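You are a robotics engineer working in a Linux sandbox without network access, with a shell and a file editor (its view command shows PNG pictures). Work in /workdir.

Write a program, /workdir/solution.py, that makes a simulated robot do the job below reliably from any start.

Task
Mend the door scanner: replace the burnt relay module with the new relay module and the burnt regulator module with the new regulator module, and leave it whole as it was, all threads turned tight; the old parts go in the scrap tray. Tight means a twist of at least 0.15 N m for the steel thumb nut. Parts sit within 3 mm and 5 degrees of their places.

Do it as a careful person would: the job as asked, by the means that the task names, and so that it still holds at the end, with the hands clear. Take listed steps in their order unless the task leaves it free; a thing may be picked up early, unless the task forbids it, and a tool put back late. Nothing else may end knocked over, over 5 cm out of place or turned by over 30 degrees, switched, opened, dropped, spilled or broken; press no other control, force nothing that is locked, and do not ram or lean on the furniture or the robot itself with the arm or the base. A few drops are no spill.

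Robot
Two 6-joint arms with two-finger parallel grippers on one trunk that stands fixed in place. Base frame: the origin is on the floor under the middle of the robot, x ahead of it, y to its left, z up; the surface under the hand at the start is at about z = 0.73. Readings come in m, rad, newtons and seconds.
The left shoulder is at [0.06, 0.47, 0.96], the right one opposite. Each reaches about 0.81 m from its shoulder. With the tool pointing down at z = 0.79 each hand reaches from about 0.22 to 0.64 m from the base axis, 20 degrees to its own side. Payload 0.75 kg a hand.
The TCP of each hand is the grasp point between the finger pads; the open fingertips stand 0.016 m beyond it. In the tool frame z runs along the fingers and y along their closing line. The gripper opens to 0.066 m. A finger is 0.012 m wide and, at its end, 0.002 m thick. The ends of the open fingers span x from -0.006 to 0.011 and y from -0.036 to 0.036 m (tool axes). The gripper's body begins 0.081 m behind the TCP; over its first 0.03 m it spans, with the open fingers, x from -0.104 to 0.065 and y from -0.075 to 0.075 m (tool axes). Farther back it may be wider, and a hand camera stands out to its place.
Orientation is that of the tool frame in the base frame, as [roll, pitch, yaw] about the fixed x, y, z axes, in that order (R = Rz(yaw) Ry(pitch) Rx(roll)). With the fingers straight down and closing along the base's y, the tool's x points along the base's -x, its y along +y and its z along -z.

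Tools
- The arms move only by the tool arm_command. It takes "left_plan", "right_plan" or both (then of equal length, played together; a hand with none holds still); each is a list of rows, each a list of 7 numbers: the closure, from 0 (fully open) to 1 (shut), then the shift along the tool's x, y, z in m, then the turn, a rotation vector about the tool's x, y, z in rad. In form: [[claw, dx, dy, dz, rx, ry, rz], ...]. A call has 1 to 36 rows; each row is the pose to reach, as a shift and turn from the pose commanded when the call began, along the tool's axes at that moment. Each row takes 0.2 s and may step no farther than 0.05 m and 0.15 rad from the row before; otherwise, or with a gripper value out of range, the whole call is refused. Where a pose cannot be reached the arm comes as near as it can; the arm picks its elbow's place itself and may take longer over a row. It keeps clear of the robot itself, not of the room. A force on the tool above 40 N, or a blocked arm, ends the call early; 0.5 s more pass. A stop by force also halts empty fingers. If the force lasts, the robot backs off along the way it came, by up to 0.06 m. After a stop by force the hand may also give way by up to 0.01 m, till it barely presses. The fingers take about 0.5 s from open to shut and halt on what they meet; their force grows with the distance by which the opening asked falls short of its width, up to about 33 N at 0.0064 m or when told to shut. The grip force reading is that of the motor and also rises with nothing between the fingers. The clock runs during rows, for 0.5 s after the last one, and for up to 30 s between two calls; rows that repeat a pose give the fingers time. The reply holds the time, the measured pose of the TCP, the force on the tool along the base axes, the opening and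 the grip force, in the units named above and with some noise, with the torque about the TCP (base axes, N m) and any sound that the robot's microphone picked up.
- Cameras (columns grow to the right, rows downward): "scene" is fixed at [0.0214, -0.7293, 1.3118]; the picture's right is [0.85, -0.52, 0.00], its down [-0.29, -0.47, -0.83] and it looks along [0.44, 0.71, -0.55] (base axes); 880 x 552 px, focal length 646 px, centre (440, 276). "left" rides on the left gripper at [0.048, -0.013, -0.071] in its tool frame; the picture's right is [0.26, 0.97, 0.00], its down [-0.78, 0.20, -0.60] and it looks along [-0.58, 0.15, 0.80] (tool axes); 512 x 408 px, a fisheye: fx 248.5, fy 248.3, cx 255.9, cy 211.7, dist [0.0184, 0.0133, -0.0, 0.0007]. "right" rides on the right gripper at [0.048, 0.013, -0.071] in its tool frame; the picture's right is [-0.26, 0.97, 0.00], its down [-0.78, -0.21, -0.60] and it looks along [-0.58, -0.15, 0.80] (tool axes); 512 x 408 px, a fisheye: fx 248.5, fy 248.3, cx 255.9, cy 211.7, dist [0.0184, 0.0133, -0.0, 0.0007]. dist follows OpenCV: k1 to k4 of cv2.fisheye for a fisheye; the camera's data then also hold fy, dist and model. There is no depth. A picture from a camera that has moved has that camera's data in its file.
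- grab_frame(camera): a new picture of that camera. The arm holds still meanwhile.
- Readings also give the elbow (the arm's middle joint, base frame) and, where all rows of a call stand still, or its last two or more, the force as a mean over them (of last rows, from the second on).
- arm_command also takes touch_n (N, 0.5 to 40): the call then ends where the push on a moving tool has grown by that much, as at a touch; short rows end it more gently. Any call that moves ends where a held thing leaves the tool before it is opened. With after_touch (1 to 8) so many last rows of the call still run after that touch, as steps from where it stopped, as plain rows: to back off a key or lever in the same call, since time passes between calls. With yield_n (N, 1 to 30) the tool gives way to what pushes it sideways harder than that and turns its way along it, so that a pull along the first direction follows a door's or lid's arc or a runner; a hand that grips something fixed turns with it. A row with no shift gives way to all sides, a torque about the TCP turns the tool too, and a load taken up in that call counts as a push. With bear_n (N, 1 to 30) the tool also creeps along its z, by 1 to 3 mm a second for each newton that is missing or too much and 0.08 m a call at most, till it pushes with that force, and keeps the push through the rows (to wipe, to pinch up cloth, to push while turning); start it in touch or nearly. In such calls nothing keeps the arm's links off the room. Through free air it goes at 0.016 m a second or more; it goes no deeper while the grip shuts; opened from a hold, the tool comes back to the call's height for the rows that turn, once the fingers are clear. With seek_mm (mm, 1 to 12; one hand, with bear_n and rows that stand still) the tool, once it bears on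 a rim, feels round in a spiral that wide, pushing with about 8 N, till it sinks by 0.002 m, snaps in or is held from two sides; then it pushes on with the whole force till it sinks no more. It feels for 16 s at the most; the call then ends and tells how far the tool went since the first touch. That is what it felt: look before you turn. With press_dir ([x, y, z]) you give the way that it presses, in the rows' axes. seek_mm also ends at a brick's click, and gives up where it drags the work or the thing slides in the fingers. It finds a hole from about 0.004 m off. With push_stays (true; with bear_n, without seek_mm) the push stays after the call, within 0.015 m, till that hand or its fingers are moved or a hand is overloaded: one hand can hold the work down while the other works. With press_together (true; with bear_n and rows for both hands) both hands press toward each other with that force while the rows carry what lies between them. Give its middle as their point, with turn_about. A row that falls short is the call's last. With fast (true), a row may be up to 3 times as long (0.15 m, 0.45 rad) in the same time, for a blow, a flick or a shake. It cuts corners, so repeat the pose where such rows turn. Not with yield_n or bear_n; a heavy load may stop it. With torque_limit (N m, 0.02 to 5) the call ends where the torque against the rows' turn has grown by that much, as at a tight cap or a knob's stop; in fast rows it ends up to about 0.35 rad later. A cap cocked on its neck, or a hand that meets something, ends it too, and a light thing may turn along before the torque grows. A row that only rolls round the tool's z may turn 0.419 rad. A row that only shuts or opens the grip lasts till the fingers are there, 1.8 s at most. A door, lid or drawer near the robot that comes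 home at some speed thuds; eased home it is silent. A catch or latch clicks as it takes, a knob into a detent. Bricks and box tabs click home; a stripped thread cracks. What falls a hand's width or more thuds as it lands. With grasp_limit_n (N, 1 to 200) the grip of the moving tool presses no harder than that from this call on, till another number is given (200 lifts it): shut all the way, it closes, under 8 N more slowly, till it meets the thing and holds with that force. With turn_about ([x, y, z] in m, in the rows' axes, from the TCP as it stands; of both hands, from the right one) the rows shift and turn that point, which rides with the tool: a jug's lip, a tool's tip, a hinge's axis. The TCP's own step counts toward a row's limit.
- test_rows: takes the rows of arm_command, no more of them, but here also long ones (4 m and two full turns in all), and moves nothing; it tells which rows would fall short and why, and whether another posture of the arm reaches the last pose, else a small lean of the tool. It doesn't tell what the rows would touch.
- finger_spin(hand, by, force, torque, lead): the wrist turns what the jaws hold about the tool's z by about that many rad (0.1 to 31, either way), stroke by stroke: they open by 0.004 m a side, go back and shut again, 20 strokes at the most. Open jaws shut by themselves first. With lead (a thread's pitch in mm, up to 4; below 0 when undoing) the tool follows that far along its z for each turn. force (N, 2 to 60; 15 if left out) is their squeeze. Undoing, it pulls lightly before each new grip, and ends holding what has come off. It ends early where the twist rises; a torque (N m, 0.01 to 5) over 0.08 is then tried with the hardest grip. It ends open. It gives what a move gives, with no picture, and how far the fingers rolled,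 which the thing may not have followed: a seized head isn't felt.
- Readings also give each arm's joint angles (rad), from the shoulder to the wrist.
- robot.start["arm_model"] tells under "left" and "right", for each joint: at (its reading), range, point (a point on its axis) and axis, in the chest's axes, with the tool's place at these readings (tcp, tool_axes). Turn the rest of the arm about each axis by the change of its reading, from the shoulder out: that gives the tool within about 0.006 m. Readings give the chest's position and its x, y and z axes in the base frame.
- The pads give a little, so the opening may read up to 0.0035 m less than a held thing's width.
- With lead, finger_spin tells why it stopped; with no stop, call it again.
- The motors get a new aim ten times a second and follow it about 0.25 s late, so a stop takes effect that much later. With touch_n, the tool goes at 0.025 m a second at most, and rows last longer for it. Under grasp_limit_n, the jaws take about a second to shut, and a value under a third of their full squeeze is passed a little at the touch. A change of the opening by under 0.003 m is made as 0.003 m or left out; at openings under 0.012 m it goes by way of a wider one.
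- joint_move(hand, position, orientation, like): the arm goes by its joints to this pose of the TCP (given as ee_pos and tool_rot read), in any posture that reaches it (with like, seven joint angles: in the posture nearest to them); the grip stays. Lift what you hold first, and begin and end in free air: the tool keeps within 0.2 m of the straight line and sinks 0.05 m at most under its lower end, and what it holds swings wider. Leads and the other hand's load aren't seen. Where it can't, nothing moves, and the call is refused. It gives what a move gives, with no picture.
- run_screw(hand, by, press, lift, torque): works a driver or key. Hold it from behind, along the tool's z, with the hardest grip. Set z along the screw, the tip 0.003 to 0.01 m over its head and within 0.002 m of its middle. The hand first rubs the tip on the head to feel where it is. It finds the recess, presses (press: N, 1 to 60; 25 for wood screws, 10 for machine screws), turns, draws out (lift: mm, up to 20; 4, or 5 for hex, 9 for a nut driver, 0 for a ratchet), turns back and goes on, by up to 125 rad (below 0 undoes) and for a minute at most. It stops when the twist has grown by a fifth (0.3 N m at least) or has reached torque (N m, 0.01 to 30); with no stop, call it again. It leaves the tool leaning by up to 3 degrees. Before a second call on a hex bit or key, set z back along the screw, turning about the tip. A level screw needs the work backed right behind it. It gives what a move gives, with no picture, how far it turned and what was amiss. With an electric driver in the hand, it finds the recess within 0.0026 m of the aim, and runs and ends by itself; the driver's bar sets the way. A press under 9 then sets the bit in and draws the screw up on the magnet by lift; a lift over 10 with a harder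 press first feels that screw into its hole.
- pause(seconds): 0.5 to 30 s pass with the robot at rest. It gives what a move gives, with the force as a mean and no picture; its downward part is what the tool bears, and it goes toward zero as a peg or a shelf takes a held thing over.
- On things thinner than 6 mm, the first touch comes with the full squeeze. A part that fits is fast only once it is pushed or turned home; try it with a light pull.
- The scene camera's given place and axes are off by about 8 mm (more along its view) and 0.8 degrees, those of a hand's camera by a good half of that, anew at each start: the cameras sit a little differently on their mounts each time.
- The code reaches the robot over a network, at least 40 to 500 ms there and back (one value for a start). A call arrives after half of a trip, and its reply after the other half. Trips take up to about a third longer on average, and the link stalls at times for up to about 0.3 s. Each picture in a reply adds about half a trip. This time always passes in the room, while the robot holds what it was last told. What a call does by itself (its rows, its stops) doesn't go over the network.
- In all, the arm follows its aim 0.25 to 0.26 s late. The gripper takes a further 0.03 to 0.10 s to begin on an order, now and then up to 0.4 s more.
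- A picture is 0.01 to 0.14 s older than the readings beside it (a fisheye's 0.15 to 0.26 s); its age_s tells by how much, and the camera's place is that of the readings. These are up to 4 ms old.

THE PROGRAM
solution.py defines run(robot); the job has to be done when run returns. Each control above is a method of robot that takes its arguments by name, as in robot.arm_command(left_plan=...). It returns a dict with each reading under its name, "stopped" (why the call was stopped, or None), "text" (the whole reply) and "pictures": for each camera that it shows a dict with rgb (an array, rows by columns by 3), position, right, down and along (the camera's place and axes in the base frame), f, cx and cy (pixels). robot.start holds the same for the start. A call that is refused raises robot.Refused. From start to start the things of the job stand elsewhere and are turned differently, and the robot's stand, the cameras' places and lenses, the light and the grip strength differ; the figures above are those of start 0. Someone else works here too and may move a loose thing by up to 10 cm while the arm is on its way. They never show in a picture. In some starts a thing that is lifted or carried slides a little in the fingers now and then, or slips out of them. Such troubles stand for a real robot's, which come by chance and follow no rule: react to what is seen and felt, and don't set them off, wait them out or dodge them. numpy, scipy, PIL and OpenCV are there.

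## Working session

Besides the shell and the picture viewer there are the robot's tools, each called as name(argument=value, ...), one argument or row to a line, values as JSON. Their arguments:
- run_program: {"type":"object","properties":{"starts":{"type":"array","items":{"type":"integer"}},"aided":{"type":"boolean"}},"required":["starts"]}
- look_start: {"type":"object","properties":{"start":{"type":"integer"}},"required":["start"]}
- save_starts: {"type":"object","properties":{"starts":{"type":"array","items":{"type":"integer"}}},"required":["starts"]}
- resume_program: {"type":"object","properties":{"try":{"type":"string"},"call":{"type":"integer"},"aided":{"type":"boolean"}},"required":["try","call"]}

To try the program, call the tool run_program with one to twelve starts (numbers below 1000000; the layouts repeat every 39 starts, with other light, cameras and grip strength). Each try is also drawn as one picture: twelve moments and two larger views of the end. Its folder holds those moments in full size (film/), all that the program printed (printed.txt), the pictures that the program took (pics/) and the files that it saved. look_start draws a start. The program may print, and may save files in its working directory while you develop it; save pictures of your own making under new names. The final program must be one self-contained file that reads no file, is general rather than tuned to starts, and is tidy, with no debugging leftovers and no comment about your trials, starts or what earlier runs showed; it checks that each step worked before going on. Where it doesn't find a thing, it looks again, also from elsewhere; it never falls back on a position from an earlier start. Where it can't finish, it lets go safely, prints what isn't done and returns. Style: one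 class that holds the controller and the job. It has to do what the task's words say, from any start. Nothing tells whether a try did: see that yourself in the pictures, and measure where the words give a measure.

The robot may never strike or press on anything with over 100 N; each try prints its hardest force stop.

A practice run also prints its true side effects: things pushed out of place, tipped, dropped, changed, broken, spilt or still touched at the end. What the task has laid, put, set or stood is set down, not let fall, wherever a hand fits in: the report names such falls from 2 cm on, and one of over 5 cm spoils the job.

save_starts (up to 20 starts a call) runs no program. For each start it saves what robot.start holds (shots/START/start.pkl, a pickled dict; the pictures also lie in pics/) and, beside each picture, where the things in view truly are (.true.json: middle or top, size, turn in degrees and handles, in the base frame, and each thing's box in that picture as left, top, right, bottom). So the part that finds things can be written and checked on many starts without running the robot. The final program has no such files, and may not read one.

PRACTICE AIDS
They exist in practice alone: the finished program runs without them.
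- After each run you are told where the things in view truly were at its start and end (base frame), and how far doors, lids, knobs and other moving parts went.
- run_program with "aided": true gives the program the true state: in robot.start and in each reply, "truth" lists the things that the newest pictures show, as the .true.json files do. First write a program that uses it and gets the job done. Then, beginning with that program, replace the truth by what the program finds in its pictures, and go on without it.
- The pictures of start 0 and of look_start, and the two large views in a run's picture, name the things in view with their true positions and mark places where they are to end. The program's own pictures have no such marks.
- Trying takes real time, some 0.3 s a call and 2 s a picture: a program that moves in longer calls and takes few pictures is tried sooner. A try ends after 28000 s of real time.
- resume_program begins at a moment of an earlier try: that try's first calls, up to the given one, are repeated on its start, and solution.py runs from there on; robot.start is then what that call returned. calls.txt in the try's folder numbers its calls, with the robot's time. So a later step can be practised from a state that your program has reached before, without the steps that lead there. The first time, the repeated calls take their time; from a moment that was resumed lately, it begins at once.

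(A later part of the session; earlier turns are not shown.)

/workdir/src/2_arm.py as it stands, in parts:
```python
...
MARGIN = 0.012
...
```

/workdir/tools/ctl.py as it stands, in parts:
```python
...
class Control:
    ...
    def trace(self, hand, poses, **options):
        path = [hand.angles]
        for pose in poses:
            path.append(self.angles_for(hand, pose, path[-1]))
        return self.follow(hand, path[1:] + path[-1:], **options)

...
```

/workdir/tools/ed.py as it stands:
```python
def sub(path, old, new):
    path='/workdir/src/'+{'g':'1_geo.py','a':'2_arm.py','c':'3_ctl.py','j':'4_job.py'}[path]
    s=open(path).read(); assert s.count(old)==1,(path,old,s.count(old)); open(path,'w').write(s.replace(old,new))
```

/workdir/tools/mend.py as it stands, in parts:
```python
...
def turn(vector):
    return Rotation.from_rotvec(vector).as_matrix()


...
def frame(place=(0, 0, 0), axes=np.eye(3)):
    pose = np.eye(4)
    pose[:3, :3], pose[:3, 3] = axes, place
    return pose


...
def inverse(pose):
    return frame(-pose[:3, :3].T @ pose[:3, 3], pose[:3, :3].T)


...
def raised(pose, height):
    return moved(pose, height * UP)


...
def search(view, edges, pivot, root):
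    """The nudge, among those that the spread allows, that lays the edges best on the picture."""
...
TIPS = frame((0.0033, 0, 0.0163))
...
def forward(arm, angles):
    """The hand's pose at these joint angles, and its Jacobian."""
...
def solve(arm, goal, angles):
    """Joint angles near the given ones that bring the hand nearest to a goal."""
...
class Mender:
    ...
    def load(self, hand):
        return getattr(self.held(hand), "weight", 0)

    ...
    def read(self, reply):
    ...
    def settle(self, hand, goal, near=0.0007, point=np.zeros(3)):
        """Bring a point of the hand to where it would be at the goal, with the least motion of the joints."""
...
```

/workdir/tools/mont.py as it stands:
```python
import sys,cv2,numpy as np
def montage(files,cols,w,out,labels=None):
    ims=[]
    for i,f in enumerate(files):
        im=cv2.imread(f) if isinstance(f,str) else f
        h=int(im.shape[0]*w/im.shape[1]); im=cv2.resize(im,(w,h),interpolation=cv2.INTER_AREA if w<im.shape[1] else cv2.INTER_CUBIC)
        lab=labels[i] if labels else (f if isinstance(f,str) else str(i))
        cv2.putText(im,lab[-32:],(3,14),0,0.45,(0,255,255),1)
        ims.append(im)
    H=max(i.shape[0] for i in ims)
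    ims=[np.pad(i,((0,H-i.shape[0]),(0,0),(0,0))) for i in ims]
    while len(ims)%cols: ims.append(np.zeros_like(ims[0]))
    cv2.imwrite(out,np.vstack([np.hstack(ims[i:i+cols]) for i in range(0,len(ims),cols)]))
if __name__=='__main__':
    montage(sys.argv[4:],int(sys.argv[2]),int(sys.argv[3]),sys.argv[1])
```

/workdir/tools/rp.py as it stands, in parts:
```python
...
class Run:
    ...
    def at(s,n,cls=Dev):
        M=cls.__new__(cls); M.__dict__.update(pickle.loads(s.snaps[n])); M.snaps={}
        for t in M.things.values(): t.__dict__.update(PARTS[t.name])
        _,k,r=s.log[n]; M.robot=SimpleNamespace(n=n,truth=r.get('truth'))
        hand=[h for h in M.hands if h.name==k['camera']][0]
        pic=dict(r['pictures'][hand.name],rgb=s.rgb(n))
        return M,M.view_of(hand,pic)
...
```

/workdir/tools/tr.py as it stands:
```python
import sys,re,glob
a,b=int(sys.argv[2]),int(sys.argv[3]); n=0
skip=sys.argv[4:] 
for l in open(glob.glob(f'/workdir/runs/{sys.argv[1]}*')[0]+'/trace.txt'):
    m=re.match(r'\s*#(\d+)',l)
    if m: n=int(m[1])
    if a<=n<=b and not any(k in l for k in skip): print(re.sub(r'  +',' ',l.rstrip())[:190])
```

```bash
cd /workdir && cat > tools/torq.py <<'EOF'
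"""commanded vs measured joints and motor torques from the wrench reading"""
from rp import *
np.set_printoptions(precision=3,suppress=True,linewidth=220)
R=Run(sys.argv[1]); a,b=int(sys.argv[2]),int(sys.argv[3])
n0=max(n for n in R.snaps if n<=a); M,_=R.at(n0,Mender)
for n in range(n0,b+1):
    name,k,r=R.log[n]
    if name!='arm_command': continue
    h=M.hands['left_plan' not in k]; row=k[h.name+'_plan'][-1]
    cmd=h.command@inverse(TIPS)@frame(row[1:4],turn(row[4:]))@TIPS
    M.sounds=''; M.read(r); h.command=h.reading if r['stopped'] else cmd
    qc=solve(h.arm,cmd,h.angles); J=forward(h.arm,h.angles)[1]
    tau=J.T@np.r_[r[h.name+'_wrist_force'],r[h.name+'_wrist_torque']]
    print(n,h.name[0],'q',h.angles,'lead',qc-h.angles,'tau',np.round(tau,1))
EOF
./py tools/torq.py 044_start56 82 92;  ./py tools/torq.py 044_start56 112 118; ./py tools/torq.py 044_start55 82 88
```

```text
69 l q [-0.758  0.947  0.937 -0.212  1.088  0.908] lead [-0.003 -0.003  0.009 -0.004 -0.014  0.003] tau [-0.6  0.5  1.8 -0.1  1.7 -0. ]
70 l q [-0.759  0.947  0.944 -0.216  1.088  0.921] lead [ 0.001 -0.013  0.016  0.001 -0.002 -0.001] tau [ 0.2 -0.8 -1.3  0.  -1.   0. ]
71 l q [-0.754  0.947  0.949 -0.214  1.088  0.921] lead [ 0.001 -0.025  0.014 -0.001 -0.008 -0.006] tau [-0.1 -0.4 -1.5 -0.2 -1.2  0.1]
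72 l q [-0.758  0.946  0.943 -0.214  1.088  0.908] lead [-0.001 -0.025  0.008 -0.006 -0.009  0.004] tau [-0.1  1.2  0.9  0.1  0.3  0. ]
73 l q [-0.757  0.946  0.962 -0.215  1.077  0.915] lead [ 0.002 -0.014 -0.001  0.003  0.003  0.001] tau [-0.3  0.9 -0.2 -0.1 -0.6  0. ]
74 l q [-0.758  0.945  0.96  -0.212  1.08   0.914] lead [ 0.001 -0.028 -0.003 -0.001 -0.004  0.001] tau [ 0.3  1.5  0.4  0.1 -0.3  0. ]
75 l q [-0.757  0.946  0.95  -0.213  1.084  0.915] lead [-0.    -0.029  0.003 -0.001 -0.012 -0.003] tau [ 0.2  1.4  0.4  0.1 -0.2 -0. ]
76 l q [-0.761  0.946  0.95  -0.212  1.071  0.909] lead [ 0.     0.    -0.001 -0.003 -0.004  0.002] tau [-0.4  0.6  1.6 -0.   1.3 -0. ]
77 l q [-0.76   0.946  0.958 -0.21   1.07   0.911] lead [ 0.003 -0.     0.002  0.001  0.002  0.004] tau [-0.3 -0.8 -1.  -0.2 -0.6 -0. ]
78 l q [-0.76   0.946  0.959 -0.208  1.073  0.911] lead [ 0.004 -0.013 -0.005 -0.001 -0.001  0.002] tau [ 0.   0.8  0.5 -0.   0.2 -0. ]
79 l q [-0.76   0.945  0.948 -0.207  1.076  0.911] lead [ 0.002  0.001  0.003 -0.004 -0.006  0.001] tau [ 0.2  1.1  2.3  0.2  1.7 -0.1]
80 l q [-0.76   0.946  0.947 -0.207  1.075  0.91 ] lead [ 0.004  0.002  0.009 -0.003 -0.002  0.001] tau [ 0.  -0.4  0.2  0.1  0.3  0. ]
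81 l q [-0.759  0.946  0.956 -0.209  1.075  0.912] lead [ 0.003  0.003  0.001 -0.001  0.002 -0.001] tau [-0.4  0.8  1.6  0.1  1.1  0. ]
82 l q [-0.759  0.95   0.946 -0.209  1.082  0.914] lead [ 0.001 -0.001  0.005 -0.002 -0.011 -0.001] tau [-0.6  1.1  2.5 -0.   1.8 -0. ]
83 l q [-0.759  0.95   0.945 -0.209  1.082  0.914] lead [ 0.001 -0.001  0.006 -0.002 -0.011 -0.001] tau [-0.2 -2.2 -0.3 -0.2  1.  -0. ]
84 l q [-0.758  0.948  0.922 -0.204  1.159  0.901] lead [-0.    -0.086 -0.012 -0.003 -0.001 -0.005] tau [ 0.8  7.2  0.9  0.5 -2.7  0. ]
85 l q [-0.888  0.83   1.172 -0.162  0.995  0.733] lead [-0.044 -0.112  0.02  -0.022 -0.004 -0.004] tau [-0.1  0.9  0.2 -0.1 -0.3  0. ]
86 l q [-0.887  0.828  1.154 -0.159  1.069  0.726] lead [-0.    -0.089 -0.013  0.001  0.002 -0.008] tau [ 0.1  7.5  0.5  0.1 -2.9  0. ]
87 l q [-0.758  0.889  0.93  -0.207  1.155  0.894] lead [ 0.002 -0.    -0.021 -0.004  0.004  0.003] tau [-0.4  5.7  5.5  0.4  2.6 -0. ]
89 l q [-0.768  0.982  0.859 -0.172  1.174  0.88 ] lead [-0.005 -0.005 -0.012  0.008  0.001 -0.008] tau [-0.4  5.9  5.6  0.2  2.7 -0.1]
90 l q [-0.768  0.982  0.859 -0.178  1.173  0.883] lead [-0.002 -0.008 -0.001  0.004 -0.01  -0.001] tau [-0.1  4.7  3.9  0.3  1.7 -0. ]
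91 l q [-0.764  0.984  0.86  -0.179  1.172  0.887] lead [ 0.    -0.01  -0.002  0.    -0.01  -0.003] tau [-0.9  5.1  4.8  0.1  2.3 -0. ]
92 l q [-0.764  0.985  0.859 -0.187  1.168  0.892] lead [ 0.001 -0.006 -0.004  0.001 -0.001 -0.003] tau [-0.4  3.2  1.9  0.1  0.5  0. ]
111 l q [-0.759  0.947  0.947 -0.212  1.086  0.913] lead [-0.003 -0.007 -0.014 -0.003 -0.006 -0.002] tau [-0.4  0.8  2.3  0.2  1.9  0. ]
112 l q [-0.761  0.955  0.941 -0.211  1.084  0.916] lead [-0.002 -0.01  -0.01  -0.001 -0.008  0.003] tau [-0.4  0.5  2.1  0.   1.9 -0. ]
113 l q [-0.761  0.955  0.941 -0.211  1.084  0.916] lead [-0.002 -0.01  -0.009 -0.001 -0.008  0.003] tau [ 0.1 -0.   1.7 -0.1  1.8 -0.1]
114 l q [-0.761  0.953  0.918 -0.203  1.158  0.9  ] lead [-0.    -0.093 -0.027 -0.001  0.006 -0.004] tau [ 0.6  7.3  1.2  0.4 -2.5  0. ]
115 l q [-0.894  0.826  1.186 -0.167  0.978  0.738] lead [-0.039 -0.119  0.003 -0.014  0.007 -0.009] tau [ 3.7  1.1 -8.2  1.3 -7.5  0.2]
117 l q [-0.94   0.834  1.166 -0.158  0.991  0.721] lead [-0.001 -0.02  -0.019  0.    -0.002 -0.003] tau [-0.2  4.8  4.4  0.2  1.7  0. ]
118 l q [-0.94   0.836  1.165 -0.157  0.991  0.72 ] lead [-0.    -0.016 -0.018 -0.004 -0.004  0.002] tau [ 0.2  2.3  2.8  0.1  1.5 -0. ]
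74 l q [-0.781  0.944  0.957 -0.133  1.067  0.936] lead [-0.001  0.002 -0.001 -0.008 -0.01  -0.001] tau [-0.8  1.1  2.5 -0.   2.   0. ]
75 l q [-0.781  0.948  0.954 -0.139  1.051  0.936] lead [-0.002  0.003  0.001 -0.003 -0.002  0.003] tau [-0.3 -0.   1.  -0.   1.1  0. ]
76 l q [-0.781  0.95   0.968 -0.139  1.051  0.943] lead [0.    0.001 0.006 0.001 0.001 0.003] tau [-0.1 -1.1 -1.3 -0.1 -0.7  0. ]
77 l q [-0.781  0.949  0.962 -0.14   1.057  0.936] lead [ 0.001 -0.021 -0.004 -0.002 -0.003  0.002] tau [-0.   1.6  1.1  0.1  0.4 -0. ]
78 l q [-0.781  0.951  0.951 -0.139  1.06   0.941] lead [ 0.001  0.     0.001  0.002 -0.004  0.004] tau [ 0.   1.2  2.5  0.1  1.9 -0. ]
79 l q [-0.781  0.959  0.944 -0.141  1.07   0.937] lead [ 0.003 -0.006  0.013  0.004 -0.011  0.001] tau [-0.2  1.2  2.5  0.   1.8 -0. ]
80 l q [-0.781  0.958  0.944 -0.136  1.069  0.936] lead [ 0.003 -0.024 -0.002 -0.    -0.005  0.004] tau [-0.4  1.3  0.4 -0.1 -0.2 -0. ]
81 l q [-0.781  0.958  0.943 -0.135  1.068  0.937] lead [ 0.001 -0.025  0.005 -0.002 -0.004  0.002] tau [ 0.3  0.7 -0.1  0.1 -0.5  0. ]
82 l q [-0.783  0.957  0.943 -0.136  1.072  0.935] lead [ 0.003 -0.024  0.005 -0.001 -0.007  0.003] tau [-0.2  0.3  0.2 -0.1 -0.  -0. ]
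83 l q [-0.783  0.957  0.921 -0.13   1.124  0.922] lead [ 0.001 -0.075 -0.005 -0.003 -0.005  0.002] tau [ 0.5  7.   1.9  0.3 -1.5  0. ]
84 l q [-0.918  0.833  1.182 -0.099  0.961  0.755] lead [-0.032 -0.093  0.023 -0.009 -0.012 -0.004] tau [ 2.6  2.  -6.3  0.8 -6.1  0.1]
86 l q [-0.954  0.83   1.178 -0.087  0.952  0.742] lead [-0.001 -0.009 -0.011 -0.001 -0.005  0.001] tau [-0.3  5.1  5.3  0.   2.3 -0. ]
87 l q [-0.954  0.83   1.187 -0.087  0.946  0.744] lead [ 0.001 -0.011 -0.003 -0.003 -0.     0.001] tau [0.  3.1 1.9 0.1 0.4 0. ]
88 l q [-0.954  0.83   1.187 -0.087  0.945  0.744] lead [ 0.001 -0.011 -0.003 -0.003 -0.009  0.003] tau [-0.2  3.6  2.2  0.1  0.5  0. ]
```

```bash
cd /workdir && cat > solution.py <<'EOF'
import numpy as np
def run(robot):
    def show(t,r): print(t,r['left_ee_pos'],np.array(r['left_joint angles'])[[0,1,3,4,5,6]],r['left_wrist_force'],r['left_wrist_torque'],r['stopped'])
    show('start',robot.start)
    for k in range(12):
        r=robot.arm_command(left_plan=[[1,-0.003,0,-0.0116,0,0,0]]*3); show(k,r)
    r=robot.pause(seconds=3); show('pause',r)
    for k in range(6):
        r=robot.arm_command(left_plan=[[1,0.003,0,0.0116,0,0,0]]*3); show(k,r)
EOF
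```

```text
(no output)
```

resume_program(
  try="044_start56",
  call=83,
)

```text
start 56: the program ran to its end; ended at 259 s after 19 calls; force stops 1, the hardest at 40 N; side effects: door plate was pushed out of place; door cover is still touched; door cover does not stay where it was left; door relay old does not stay where it was left; door regulator old does not stay where it was left; picture: runs/045_start56/film.png
truly, at the start (base frame, m): scanner cover middle [0.468, 0.035, 0.774], turned -90.0 degrees; new relay module middle [0.463, 0.173, 0.753], turned -71.0 degrees; new regulator module middle [0.31, 0.309, 0.753], turned 107.0 degrees; steel thumb nut middle [0.468, 0.101, 0.808], turned -90.0 degrees; steel thumb nut middle [0.468, -0.031, 0.808], turned -90.0 degrees; door scrap top [0.379, -0.265, 0.745], turned -90.0 degrees; scrap tray middle [0.379, -0.265, 0.755], turned -90.0 degrees; scanner back plate middle [0.468, 0.035, 0.776], turned -90.0 degrees; grey project board middle [0.456, 0.035, 0.735], turned -90.0 degrees; leaflet middle [0.73, 0.06, 0.863], turned -90.0 degrees
truly, at the end (base frame, m): scanner cover middle [0.458, 0.049, 0.787], turned -90.0 degrees; new relay module middle [0.463, 0.173, 0.753], turned -71.0 degrees; new regulator module middle [0.31, 0.309, 0.753], turned 107.0 degrees; steel thumb nut middle [0.46, -0.019, 0.817], turned -90.0 degrees; door scrap top [0.379, -0.265, 0.745], turned -90.0 degrees; scanner back plate middle [0.458, 0.048, 0.789], turned -90.0 degrees; grey project board middle [0.456, 0.035, 0.735], turned -90.0 degrees; scrap tray middle [0.379, -0.265, 0.755], turned -90.0 degrees; leaflet middle [0.73, 0.06, 0.863], turned -90.0 degrees
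start [0.4674, 0.0327, 0.7968] [ 0.759  0.951  0.946  0.209  1.082 -0.913] [-2.9, 1.3, 5.6] [0.26, 0.29, -0.06] None
0 [0.4673, 0.0328, 0.797] [ 0.759  0.949  0.946  0.209  1.084 -0.913] [3.8, -3.1, -5.6] [-0.43, -0.29, 0.09] None
1 [0.464, 0.036, 0.7976] [ 0.759  0.949  0.942  0.204  1.114 -0.911] [2.5, -1.6, -8.4] [-0.3, -0.22, 0.04] None
2 [0.4616, 0.0388, 0.8004] [ 0.759  0.948  0.932  0.199  1.147 -0.902] [0.3, -0.7, -11.3] [-0.18, -0.09, 0.04] None
3 [0.4604, 0.0399, 0.8043] [ 0.759  0.948  0.92   0.197  1.175 -0.897] [3.8, -3.5, -13.1] [-0.17, -0.11, 0.01] None
4 [0.4604, 0.0399, 0.8111] [ 0.759  0.946  0.897  0.195  1.206 -0.885] [5.8, -4.5, -13.9] [-0.19, -0.1, 0.03] None
5 [0.4583, 0.0419, 0.8133] [ 0.759  0.944  0.892  0.194  1.23  -0.88 ] [9.9, -11.3, -16.4] [-0.15, -0.07, 0.03] None
6 [0.4588, 0.0417, 0.8212] [ 0.759  0.942  0.866  0.192  1.262 -0.873] [11.9, -11.3, -17.0] [-0.21, -0.11, 0.02] None
7 [0.4579, 0.0426, 0.8264] [ 0.759  0.942  0.85   0.19   1.29  -0.867] [13.9, -13.3, -18.4] [-0.2, -0.11, 0.07] None
8 [0.4584, 0.0421, 0.8353] [ 0.759  0.941  0.822  0.188  1.323 -0.859] [16.3, -15.1, -17.8] [-0.17, -0.09, 0.0] None
9 [0.4595, 0.0409, 0.8468] [ 0.759  0.939  0.787  0.187  1.36  -0.852] [17.1, -16.9, -17.6] [-0.15, -0.11, 0.06] None
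10 [0.4609, 0.0398, 0.8588] [ 0.759  0.937  0.75   0.185  1.396 -0.843] [16.8, -16.5, -15.3] [-0.2, -0.09, 0.01] None
11 [0.4623, 0.0386, 0.874] [ 0.759  0.935  0.703  0.183  1.44  -0.834] [22.6, -23.0, -13.7] [-0.1, 0.0, -0.03] None
pause [0.4624, 0.0383, 0.8756] [ 0.759  0.932  0.703  0.183  1.442 -0.834] [23.4, -20.7, -12.9] [-0.07, 0.01, 0.03] None
0 [0.4614, 0.0402, 0.8652] [ 0.759  0.934  0.735  0.18   1.415 -0.838] [-6.0, 5.4, -6.4] [-0.16, -0.12, 0.02] stopped in row 3 (left hand): the force on the tool passed its limit at 40 N (the readings are from after the stop); the commanded pose is now the measured one
1 [0.4618, 0.04, 0.8576] [ 0.759  0.935  0.757  0.18   1.388 -0.84 ] [0.3, -0.8, -4.9] [0.06, 0.13, -0.01] None
2 [0.4595, 0.0425, 0.8414] [ 0.759  0.937  0.808  0.18   1.342 -0.85 ] [2.3, -2.7, -6.2] [0.09, 0.07, 0.01] None
3 [0.4593, 0.0432, 0.8323] [ 0.759  0.937  0.838  0.18   1.307 -0.855] [0.9, -1.2, -5.8] [0.1, 0.09, -0.03] None
4 [0.4586, 0.044, 0.8197] [ 0.759  0.948  0.862  0.182  1.274 -0.862] [1.3, -0.7, -5.6] [0.13, 0.1, 0.0] None
5 [0.4579, 0.0446, 0.8093] [ 0.759  0.953  0.887  0.183  1.243 -0.869] [0.2, -0.7, -5.2] [0.15, 0.07, -0.06] None
```

```bash
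cd /workdir && cat > tools/carry.py <<'EOF'
import sys,glob,pickle,re,numpy as np
for pat in sys.argv[1:]:
  for d in sorted(glob.glob(f'runs/{pat}*')):
    try: L=pickle.load(open(d+'/log.pkl','rb')); T=open(d+'/trace.txt').read()
    except Exception: continue
    out=[]
    for m in re.finditer(r'#(\d+) +set_down (\w+) scanner \(([-\d.]+),([-\d.]+)',T):
        n=int(m[1]); h=m[2]; e=int(re.search(r'#(\d+) +(release|free_hands)',T[m.end():])[1])
        F=[np.linalg.norm(L[k][2][h+'_wrist_force']) for k in range(n+1,e+1) if L[k][0]=='arm_command']
        s=re.search(r'see [lr] scanner: (\w+) ([\d.]+) .*?(\(.*?\))',T[m.end():])
        out.append(f"{h[0]}->({m[3]},{m[4]}) F{max(F):.0f} n{e-n} {s[3]}")
    print(d[5:],*out,sep=' | ')
EOF
./py tools/carry.py 035 037 038 044
```

```text
035_start0 | r->(375.0,0.0) F16 n5 (374.1,0.7,10.6|0.1,t0) | r->(421.9,-67.7) F27 n5 (406.5,-56.1,0.6|0.8,t1)
035_start24 | r->(375.0,0.0) F24 n5 (382.7,-5.8,0.4|-2.1,t0) | r->(418.2,-12.9) F16 n5 (417.6,-14.1,9.8|0.1,t0)
035_start25 | r->(375.0,0.0) F18 n5 (373.2,-1.0,-0.0|-0.3,t0) | r->(424.9,-15.7) F16 n6 (423.2,-14.1,10.2|-1.2,t0)
035_start28 | r->(375.0,0.0) F15 n5 (375.7,-0.6,11.0|0.2,t0)
035_start31 | r->(375.0,0.0) F15 n5 (375.2,-0.3,11.6|0.1,t0) | r->(423.7,-115.8) F21 n5 (418.7,-112.4,1.1|-0.7,t1)
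035_start7 | r->(375.0,0.0) F15 n6 (374.1,-1.5,10.1|0.0,t0) | r->(464.7,-118.0) F19 n4 (464.5,-118.5,1.7|-1.5,t1)
037_start40 | r->(375.0,0.0) F21 n8 (386.5,-9.9,0.2|-2.2,t0) | r->(471.8,-60.1) F14 n5 (471.7,-58.6,11.5|1.0,t0)
037_start41 | r->(375.0,0.0) F15 n5 (376.7,-1.1,11.4|-0.3,t1) | r->(417.1,-114.3) F21 n5 (413.1,-111.7,0.6|1.7,t1)
037_start42
037_start43 | l->(386.9,0.0) F17 n11 (393.8,8.0,0.0|1.2,t0) | l->(521.5,86.4) F14 n11 (514.6,74.1,17.2|-1.1,t1) | l->(386.9,0.0) F17 n5 (388.2,4.4,1.6|0.8,t1) | l->(521.8,85.8) F14 n5 (522.7,88.7,7.7|-0.7,t0)
037_start44 | l->(375.0,0.0) F12 n8 (372.5,4.3,4.1|-0.1,t1) | l->(421.5,34.6) F14 n6 (419.9,37.2,10.6|0.1,t0)
037_start45 | l->(375.0,0.0) F24 n5 (383.1,6.4,0.7|1.1,t0) | l->(468.5,36.8) F15 n5 (468.8,37.2,9.2|-0.0,t0)
037_start46 | r->(375.0,0.0) F14 n5 (376.8,0.6,13.1|0.1,t0) | r->(464.8,-118.8) F19 n10 (460.0,-113.3,0.5|-0.7,t1) | r->(370.7,6.4) F15 n6 (371.9,7.7,14.4|-3.2,t0) | r->(464.8,-118.8) F20 n5 (462.2,-120.5,0.7|-1.9,t1)
037_start47 | l->(375.0,0.0) F20 n7 (380.8,5.9,0.8|1.4,t0) | l->(467.1,31.8) F13 n6 (465.0,33.6,11.3|-1.6,t1)
037_start48 | l->(375.0,0.0) F18 n5 (372.8,2.2,0.5|0.3,t1) | l->(470.7,35.7) F14 n5 (473.2,37.9,11.4|-0.5,t1)
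037_start49 | l->(375.0,0.0) F22 n6 (378.9,6.3,1.3|1.1,t1) | l->(470.2,35.3) F14 n5 (468.8,36.1,10.9|-0.5,t1)
037_start50 | r->(375.0,0.0) F18 n9 (377.2,-6.1,1.2|-1.5,t1) | r->(423.2,-12.9) F16 n11 (422.2,-11.4,11.0|-0.3,t0)
037_start51 | r->(375.0,0.0) F15 n5 (374.6,-0.3,11.3|-0.1,t0) | r->(420.2,-64.8) F19 n4 (419.4,-65.5,0.6|0.4,t1)
038_start42 | r->(375.0,0.0) F33 n11 (384.2,-10.9,0.9|-1.0,t1)
038_start52 | l->(375.0,0.0) F29 n5 (390.4,14.9,0.3|1.6,t0) | l->(470.4,32.8) F18 n5 (470.7,35.1,25.9|-1.1,t0)
038_start53 | l->(375.0,0.0) F28 n7 (382.0,10.0,0.4|1.4,t1) | l->(466.3,34.3) F21 n6 (465.1,34.2,24.2|-1.7,t1)
038_start54 | l->(375.0,0.0) F17 n5 (375.9,1.2,23.4|-0.1,t0) | l->(416.8,35.6) F34 n6 (395.4,29.2,0.8|-4.8,t2)
038_start55 | l->(375.0,0.0) F29 n5 (385.6,12.2,0.2|1.3,t1)
038_start56 | l->(375.0,0.0) F38 n6 (392.6,19.0,1.2|2.8,t1) | l->(469.3,33.2) F20 n5 (468.6,33.8,24.6|-0.3,t1)
038_start57 | l->(375.0,0.0) F31 n6 (382.6,10.8,1.1|1.0,t1)
038_start58 | l->(375.0,0.0) F31 n5 (388.2,12.5,0.1|1.4,t0)
044_start55 | l->(375.0,0.0) F33 n6 (389.6,13.7,0.3|1.6,t1) | l->(466.8,32.0) F19 n5 (468.8,36.0,24.3|-1.4,t0)
044_start56 | l->(375.0,0.0) F21 n2 (467.6,32.3,39.1|0.0,t4) | l->(468.5,34.3) F23 n7 (467.6,32.3,39.1|0.0,t4) | l->(375.0,0.0) F39 n5 (392.5,15.6,0.8|1.8,t0) | l->(469.0,33.9) F18 n5 (467.0,36.0,26.1|-0.6,t0)
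044_start57 | l->(375.0,0.0) F28 n5 (380.1,8.7,0.8|0.7,t0) | l->(467.8,33.0) F19 n7 (468.0,35.9,24.8|-0.0,t1)
044_start58 | l->(375.0,0.0) F32 n5 (391.4,15.4,-0.1|1.7,t0) | l->(469.6,35.5) F19 n5 (468.9,38.6,24.5|0.9,t1)
```

```bash
cd /workdir && for r in 037_start46 037_start43; do n=$(grep "STEP.*return_scanner" runs/$r/trace.txt | cut -d' ' -f1 | tr -d '#'); ./py tools/tr.py $r $n $((n+45)) guesses trial; done; n=$(grep "set_down right scanner (464" runs/037_start46/trace.txt | head -1| cut -d' ' -f1 | tr -d '#'); ./py tools/torq.py 037_start46 $n $((n+11))
```

```text
#840 ===== STEP 18 return_scanner [] t=1580
#844 plan scanner 1 goals 0.1s right w58 o66 grasp[ 0. 0. 38.] at(370.6,6.5,38.0|-93.3,t180) goal(464.8,-118.8,0.0|-1.5,t0) hand(464.8,-118.8,38.0|91.8,t180)
#844 pick scanner
#847 see r scanner: ok 0.71 d[-0. -0.2 -0.1][0.1 0. 0.3] (370.6,6.2,0.0|-3.1,t0) err[-0.4 -0.8 0.5] dyaw -1.1 tilt 0
#849 see r scanner: ok 0.8 d[ 0.1 0.3 -0. ][ 0.1 -0. 0. ] (370.7,6.4,0.0|-3.1,t0) err[-0.3 -0.6 0.5] dyaw -1.1 tilt 0
#851 settle r 2 calls miss[-0.1 -0.4 0.6][ 0.1 -0.1 0. ]
#858 settle r 7 calls miss[-1.2 -1.6 -0.4][-0.3 0.2 0.5]
#859 grip r 0 () -> 57.2
#859 set_down right scanner (464.8,-118.8,0.0|-1.5,t0)
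#862 see r scanner: ok 0.84 d[-0.1 -1.9 -0.2][0. 0.1 0.2] (460.0,-113.3,0.5|-0.7,t1) err[-3.4 -3.3 -0. ] dyaw -1.7 tilt 1
Trouble: something is in the way of the right hand
#869 free_hands
#869 set_down right scanner (370.7,6.4,0.0|-3.1,t0)
#872 see r scanner: ok 0.81 d[0. 0.3 0. ][ 0.4 -0. -0. ] (371.9,7.7,14.4|-3.2,t0) err[-0.1 -0.6 -0.1] dyaw -1.2 tilt 0
#874 settle r 2 calls miss[ 0.4 -0.1 1.7][ 0.3 -0.4 -0. ]
#875 release right scanner None (371.0,7.5,0.0|-3.1,t0)
#877 grip r 75 () -> 66.0
#879 see r scanner: ok 0.79 d[0.4 0.2 0.1][ 0. -0. -0.1] (371.3,7.7,0.0|-3.2,t0) err[-0.7 -0.3 0.5] dyaw -1.2 tilt 0
#880 grip r 66 () -> 66.0
#945 ===== STEP 18 return_scanner [] t=1541
#949 plan scanner 1 goals 0.1s left w58 o66 grasp[-0. -1.2 38.1] at(382.0,-0.5,38.1|-90.0,t166) goal(521.8,85.8,0.0|-0.5,t0) hand(521.8,84.6,38.1|-90.5,t166)
#949 pick scanner
#952 see l scanner: ok 0.73 d[-0.1 -0.5 -0.2][-0. 0.1 -0.2] (382.0,0.3,0.0|-0.1,t0) err[2. 0.3 0.5] dyaw -0.1 tilt 0
#954 see l scanner: ok 0.74 d[ 0.1 0.3 -0.2][-0. 0. -0.] (382.2,0.6,0.0|-0.2,t0) err[2.2 0.6 0.5] dyaw -0.2 tilt 0
#957 settle l 3 calls miss[-0.7 -0.3 0.9][-0.2 -0.2 -0.1]
#963 settle l 6 calls miss[-0.4 0.3 -0.6][ 0.1 -0.2 -0. ]
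#964 grip l 0 () -> 57.2
#964 set_down left scanner (521.8,85.8,0.0|-0.5,t0)
#967 see l scanner: ok 0.83 d[ 0.1 0.2 -1. ][-0.1 -0.1 -0. ] (522.7,88.7,7.7|-0.7,t0) err[ 2.6 -0.3 0.2] dyaw -0.7 tilt 0
#968 settle l 1 calls miss[-1. -0.6 -1. ][0.3 0.3 0.2]
#969 release left scanner None (522.4,86.2,0.0|-0.6,t0)
#971 grip l 75 () -> 66.0
#973 see l scanner: ok 0.85 d[-0.1 0.2 0. ][-0. 0.1 0. ] (522.4,86.4,0.0|-0.6,t0) err[2.4 0.4 0.5] dyaw -0.6 tilt 0
#973 ===== STEP 19 f [] t=1578
#973 free_hands
#974 grip l 66 () -> 66.0
The scanner is mended.
850 r q [ 0.978  0.974  0.874  0.046  1.296 -0.484] lead [ 0.003  0.009  0.008 -0.001 -0.009  0.02 ] tau [ 0.3 -1.1 -0.6  0.2 -0.  -0. ]
851 r q [ 0.979  0.974  0.872  0.05   1.294 -0.49 ] lead [ 0.003 -0.02  -0.004 -0.002 -0.002  0.01 ] tau [-0.1  1.1  0.4 -0.1 -0.1 -0. ]
852 r q [ 0.978  0.974  0.888  0.05   1.281 -0.491] lead [ 0.001  0.014 -0.008 -0.002  0.002  0.016] tau [ 0.1 -0.5  0.4  0.1  0.6  0. ]
853 r q [ 0.978  0.962  0.888  0.05   1.275 -0.491] lead [ 0.001 -0.008 -0.024 -0.001  0.005  0.016] tau [ 0.1 -0.1 -1.9  0.1 -1.9  0. ]
854 r q [ 0.978  0.963  0.908  0.05   1.265 -0.492] lead [ 0.     0.019 -0.018 -0.002  0.007  0.017] tau [-0.1 -0.8 -0.6  0.  -0.1  0. ]
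855 r q [ 0.978  0.965  0.895  0.049  1.264 -0.493] lead [ 0.001  0.016 -0.021 -0.     0.002  0.018] tau [ 0.3  0.4  1.1  0.   1.  -0. ]
856 r q [ 0.978  0.965  0.896  0.05   1.261 -0.485] lead [ 0.001  0.017 -0.015 -0.001  0.009  0.016] tau [-0.5 -0.5 -0.1 -0.2  0.1  0. ]
857 r q [ 0.978  0.966  0.895  0.05   1.269 -0.499] lead [ 0.003  0.002 -0.014 -0.002  0.005  0.017] tau [ 0.2 -0.  -0.7  0.  -0.6 -0. ]
858 r q [ 0.978  0.976  0.874  0.051  1.281 -0.483] lead [ 0.001  0.007 -0.004 -0.    -0.004  0.012] tau [ 0.1  0.9  2.7 -0.   2.2 -0. ]
859 r q [ 0.979  0.978  0.874  0.053  1.281 -0.481] lead [-0.001  0.006 -0.003 -0.002 -0.004  0.011] tau [ 0.6 -3.5 -2.1 -0.  -0.2  0. ]
860 r q [ 0.98   0.976  0.863  0.052  1.303 -0.481] lead [ 0.    -0.042 -0.022 -0.001  0.006  0.014] tau [-0.1  5.9  2.7 -0.1 -0.4  0. ]
861 r q [ 0.716  0.864  1.094  0.065  1.19  -0.795] lead [-0.018 -0.061  0.015 -0.015 -0.006  0.01 ] tau [ 1.   3.2 -2.1  0.4 -3.3  0. ]
863 r q [ 0.703  0.862  1.085  0.059  1.196 -0.793] lead [-0.001 -0.027  0.002 -0.008 -0.007  0.019] tau [-0.1  5.6  4.3 -0.1  1.2  0. ]
864 r q [ 0.702  0.868  1.074  0.063  1.204 -0.796] lead [-0.002 -0.018  0.008 -0.009 -0.009  0.017] tau [ 0.2  5.3  5.1 -0.1  2.1  0. ]
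865 r q [ 0.7    0.87   1.062  0.065  1.216 -0.798] lead [-0.002 -0.028  0.011 -0.007 -0.011  0.017] tau [ 0.3  5.6  4.6 -0.   1.5  0. ]
866 r q [ 0.699  0.887  1.049  0.065  1.226 -0.798] lead [-0.002 -0.013  0.015 -0.006 -0.014  0.018] tau [ 0.2  3.   4.2  0.1  2.3 -0.1]
867 r q [ 0.7    0.889  1.033  0.064  1.244 -0.798] lead [-0.002 -0.034  0.015 -0.004 -0.012  0.015] tau [-0.2  5.4  4.  -0.3  1.1 -0. ]
868 r q [ 0.699  0.889  1.031  0.066  1.251 -0.798] lead [-0.002 -0.028  0.006 -0.005 -0.007  0.015] tau [-0.3  5.3  4.2 -0.2  1.2  0. ]
869 r q [ 0.699  0.889  1.025  0.066  1.256 -0.798] lead [-0.002 -0.027  0.007 -0.004 -0.01   0.014] tau [-0.1  5.4  4.4 -0.1  1.4  0.1]
870 r q [ 0.7    0.888  0.98   0.07   1.293 -0.799] lead [ 0.    -0.036  0.017 -0.005 -0.018  0.016] tau [ 0.1  5.8  4.3 -0.1  1.1  0. ]
```

```bash
cd /workdir && cat > /tmp/e.py <<'EOF'
from ed import sub
sub('c',''', MARGIN) + 0.0022 * self.load(hand)''',''', MARGIN)''')
sub('j','''self.settle(hand, raised(place, 0.002) @ inverse(thing.local), near=0.0015)''','''self.settle(hand, raised(place, 0.002) @ inverse(thing.local), near=0.0035 if thing.weight else 0.0015)''')
EOF
./py /tmp/e.py
./py tools/tr.py 044_start57 450 560 trial settle grip | cut -c1-170 | head -90
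```

```text
 #452 HEARD pop
#454 match scanner 0.51 (373.7,-1.3,0.3|0.8,t0) err[-1.3 -1.1 0.5] dyaw -0.1 tilt 0
#454 set_down right burnt relay (378.0,-234.0,4.0|0.3,t0)
#455 INJECT drop burnt relay at (372.2,26.4,81.0|0.8,t0) row 8 of 13
Trouble: the burnt relay was DROPPED
#457 free_hands
#457 lose burnt relay
#469 look_over right [ 378. -210. 841.] 0.17 0
#471 guesses burnt relay 7.0s 0.13(355.9,-208.1,54.1|-133.6,t179) 0.10(559.6,-209.6,54.4|42.4,t179) 0.09(341.9,-309.2,29.8|-179.4,t1) 0.09(340.5,-322.9,-0.1|0.4,t0)
#471 look_over right [ 378. -210. 841.] 0.17 2
#473 guesses burnt relay 7.0s 0.36(245.0,-113.7,1.4|179.9,t0) 0.35(586.5,-188.4,23.0|-143.9,t180) 0.33(244.9,-113.9,1.2|0.0,t0) 0.20(586.5,-189.1,23.1|-120.6,t180)
#473 look_over right [ 378. -210. 841.] 0.17 -2
#476 guesses burnt relay 7.1s 0.33(248.8,-394.1,1.2|-179.6,t0) 0.31(248.9,-394.1,1.4|0.3,t0) 0.29(248.6,-161.6,1.8|-179.8,t0) 0.27(251.6,-393.9,23.6|3.4,t179)
#476 look_over left [380. 160.] 0.17 0
#480 guesses burnt relay 6.7s 0.32(410.5,257.7,51.8|120.4,t178) 0.32(240.9,-58.0,0.1|0.1,t0) 0.30(243.0,-58.0,24.3|-45.9,t180) 0.30(243.1,-57.9,24.5|-23.3,t179)
#480 look_over right [ 380. -160.] 0.17 0
#483 guesses burnt relay 6.3s 0.56(380.0,-158.5,0.7|1.1,t0) 0.52(380.0,-158.5,0.7|-179.0,t0) 0.43(379.5,-158.5,20.9|165.4,t179) 0.41(379.4,-158.5,21.0|1.6,t179)
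#483 inspect burnt relay (380.0,-158.5,0.7|1.1,t0)
#483 look_over right [ 380. -158. 754.] 0.07 -2.15
#485 see r right: NO 0.6 d[-0. 0. 0.][ 0. -0. 0.] (379.5,-158.7,68.9|-45.7,t180)
#485 look_over right [ 380. -158. 754.] 0.07 0.25
#487 guesses burnt relay 7.0s 0.41(390.7,-166.4,19.3|-177.8,t89) 0.41(386.2,-170.7,17.1|12.3,t29) 0.39(389.4,-170.3,11.3|-165.9,t28) 0.35(390.9,-167.3,22.2|-0.7,t83)
#487 guesses burnt relay 7.1s 0.65(379.6,-158.1,0.6|1.5,t0) 0.56(379.5,-158.1,0.8|-178.6,t1) 0.45(378.1,-156.5,10.9|3.7,t25) 0.42(379.5,-158.1,18.9|81.7,t179)
#487 inspected burnt relay True (379.5,-158.1,0.8|1.3,t0) None err[-0.5 -2. 0.7] dyaw 0.3 tilt 0
#487 look_over right [ 378. -267. 741.] 0.13 0
#489 see r scrap tray: ok 0.69 d[ 0.4 -0.2 -0.2][ 0. -0. -0.] (378.4,-267.5,0.0|0.3,t0) err[-0.6 -2.5 0. ] dyaw 0.3 tilt 0
#492 plan burnt relay 4 goals 0.4s right w16 o36 grasp[ 2. 0. 13.] at(381.5,-157.9,13.8|114.5,t180) goal(378.2,-234.5,4.0|-89.7,t0) hand(378.2,-236.5,17.0|-0.4,t180)
#492 pick burnt relay
#494 see r burnt relay: ok 0.4 d[ 0.3 -0. 0. ][ 0.1 -0. -0.1] (379.7,-158.1,0.8|1.2,t0) err[-0.3 -2. 0.7] dyaw 0.2 tilt 0
#496 see r burnt relay: ok 0.45 d[-0.4 0.1 0. ][ 0.2 0.1 -0.1] (379.4,-158.0,0.9|1.1,t0) err[-0.6 -2. 0.8] dyaw 0.1 tilt 0
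#501 set_down right burnt relay (378.2,-234.5,4.0|-89.7,t0)
#504 see r burnt relay: ok 0.41 d[0.7 0. 0.2][-0. -0. 0.] (380.5,-234.2,41.9|-89.5,t1) err[-0.6 -2.3 0.8] dyaw 0.5 tilt 1
#506 release right burnt relay None (377.8,-234.6,4.0|-89.9,t0)
#510 see r burnt relay: NO 0.29 d[ 0.4 -0.4 -0. ][-0. -0. -0.1] (377.8,-234.6,4.0|-89.9,t0) err[-0.2 -2.6 -0.1] dyaw 0.1 tilt 0
#510 see r burnt relay: NO 0.3 d[ 0.4 -0.4 -0. ][-0. 0. -0.2] (377.8,-234.6,4.0|-89.9,t0) err[-0.2 -2.6 -0.1] dyaw 0.1 tilt 0
#510 lose burnt relay
Trouble: the burnt relay isn't where it was
#510 free_hands
#517 look_over right [ 378. -235. 757.] 0.17 0
#519 guesses burnt relay 6.6s 0.47(378.3,-235.0,4.4|89.8,t0) 0.46(378.4,-235.0,4.0|-90.3,t0) 0.14(341.8,-309.9,29.9|0.4,t0) 0.11(341.5,-321.4,0.1|-179.8,t1)
#519 inspect burnt relay (378.3,-235.0,4.4|89.8,t0)
#519 look_over right [ 378. -235. 757.] 0.073 -1.721
#521 look_over right [ 378. -235. 757.] 0.073 0.679
#523 guesses burnt relay 6.3s 0.37(378.0,-234.4,4.5|-90.1,t0) 0.32(377.9,-234.2,4.3|89.9,t1) 0.03(350.0,-198.9,21.1|38.4,t179) 0.03(401.3,-200.8,21.6|-90.0,t138)
#523 guesses burnt relay 7.0s 0.57(378.0,-235.0,4.8|89.8,t1) 0.51(378.7,-235.4,3.3|-90.0,t1) 0.07(340.6,-215.7,23.9|-171.4,t180) 0.05(345.9,-216.9,23.9|-0.5,t138)
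#523 inspected burnt relay False (377.8,-234.6,4.0|-89.9,t0) None err[-0.2 -2.6 -0.1] dyaw 0.1 tilt 0
#523 look_over right [ 378. -235. 757.] 0.17 2
#525 guesses burnt relay 7.0s 0.67(378.2,-235.0,3.6|-90.3,t1) 0.67(378.2,-235.0,3.8|89.6,t0) 0.35(245.4,-129.4,1.3|179.9,t0) 0.35(245.5,-129.4,1.5|0.0,t0)
#525 inspect burnt relay (378.2,-235.0,3.6|-90.3,t1)
#525 look_over right [ 378. -235. 756.] 0.073 -1.659
#528 look_over right [ 378. -235. 756.] 0.073 0.741
#530 guesses burnt relay 7.1s 0.36(378.1,-234.1,4.2|-90.1,t1) 0.30(378.2,-234.1,4.7|89.8,t1) 0.04(349.1,-198.9,21.0|-2.0,t179) 0.03(401.6,-200.4,20.8|-87.8,t136)
#530 guesses burnt relay 7.1s 0.58(378.3,-235.2,4.3|89.9,t1) 0.54(378.7,-235.5,3.4|-89.9,t1) 0.07(340.7,-290.9,23.9|-30.3,t180) 0.04(339.9,-290.9,23.6|170.3,t180)
#530 inspected burnt relay False (377.8,-234.6,4.0|-89.9,t0) None err[-0.2 -2.6 -0.1] dyaw 0.1 tilt 0
#530 look_over right [ 378. -235. 757.] 0.17 -2
#533 guesses burnt relay 7.2s 0.49(378.5,-234.2,4.6|90.0,t1) 0.48(378.5,-234.2,4.6|-90.0,t1) 0.31(247.7,-408.6,0.1|-179.9,t0) 0.27(247.6,-408.5,-0.0|0.1,t0)
#533 inspect burnt relay (378.5,-234.2,4.6|90.0,t1)
#533 look_over right [ 378. -234. 757.] 0.073 -1.449
#535 look_over right [ 378. -234. 757.] 0.073 0.951
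#537 guesses burnt relay 6.8s 0.37(377.7,-234.0,3.9|-90.0,t1) 0.29(377.8,-233.8,4.3|89.7,t2) 0.03(384.8,-198.1,20.8|57.8,t178) 0.02(400.9,-200.2,20.6|-87.5,t137)
#537 guesses burnt relay 6.7s 0.58(378.0,-235.5,5.2|88.2,t2) 0.47(378.9,-234.7,6.0|-89.8,t1) 0.17(349.6,-217.7,26.2|0.2,t2) 0.15(340.7,-296.0,31.0|173.4,t179)
#537 inspected burnt relay False (377.8,-234.6,4.0|-89.9,t0) None err[-0.2 -2.6 -0.1] dyaw 0.1 tilt 0
#537 look_over left [380. 160.] 0.17 0
#540 guesses burnt relay 7.2s 0.32(410.8,257.4,52.1|128.2,t179) 0.32(241.1,-58.1,-0.5|0.2,t0) 0.31(243.5,-58.3,24.7|175.5,t179) 0.31(243.5,-58.6,24.0|178.0,t179)
#540 look_over right [ 380. -160.] 0.17 0
#543 guesses burnt relay 7.3s 0.64(378.2,-235.0,5.4|89.3,t1) 0.63(378.1,-234.7,5.2|-90.0,t1) 0.15(341.7,-220.2,30.3|0.0,t0) 0.14(559.5,-277.9,53.8|54.0,t180)
#543 inspect burnt relay (378.2,-235.0,5.4|89.3,t1)
#543 look_over right [ 378. -235. 758.] 0.075 -0.319
#545 look_over right [ 378. -235. 758.] 0.075 2.081
#547 guesses burnt relay 7.1s 0.38(378.1,-234.5,2.0|-89.9,t1) 0.35(378.0,-234.3,2.7|90.0,t1) 0.11(339.3,-209.4,-0.2|179.5,t0) 0.08(333.3,-214.9,4.1|-179.9,t46)
#547 guesses burnt relay 7.3s 0.65(377.8,-234.7,4.7|-90.3,t0) 0.60(377.7,-234.7,4.5|89.4,t1) 0.22(348.3,-214.9,53.4|-51.7,t175) 0.10(350.6,-215.0,51.0|-22.7,t178)
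#547 inspected burnt relay True (377.7,-234.9,4.1|-90.3,t1) scrap tray err[-0.2 -2.8 0. ] dyaw -0.3 tilt 0
#547 ===== STEP 10 plug_in ['new relay'] t=1108
#552 plan new relay 1 goals 0.0s left w16 o36 grasp[ 2. 0. 13.] at(341.8,213.3,13.0|-63.4,t180) goal(373.3,26.9,10.0|0.9,t0) hand(375.3,27.0,23.0|95.4,t180)
#552 look_over left [374. -1. 741.] 0.13 0
#555 see l scanner: ok 0.75 d[-0.1 -0.5 0.2][ 0. 0. -0.2] (373.7,-1.6,0.0|0.7,t0) err[-2.3 -1.6 0.5] dyaw -0.3 tilt 0
#555 pick new relay
#557 see l new relay: ok 0.96 d[ 0.3 -1. 0.5][ 0. -0. -0.1] (340.7,211.0,0.0|44.7,t0) err[-2.3 -1. -0.1] dyaw -0.3 tilt 0
#559 see l new relay: ok 0.95 d[-0.4 0.1 0.2][0. 0. 0.1] (340.3,211.1,0.0|44.7,t0) err[-2.7 -0.9 -0.1] dyaw -0.3 tilt 0
```

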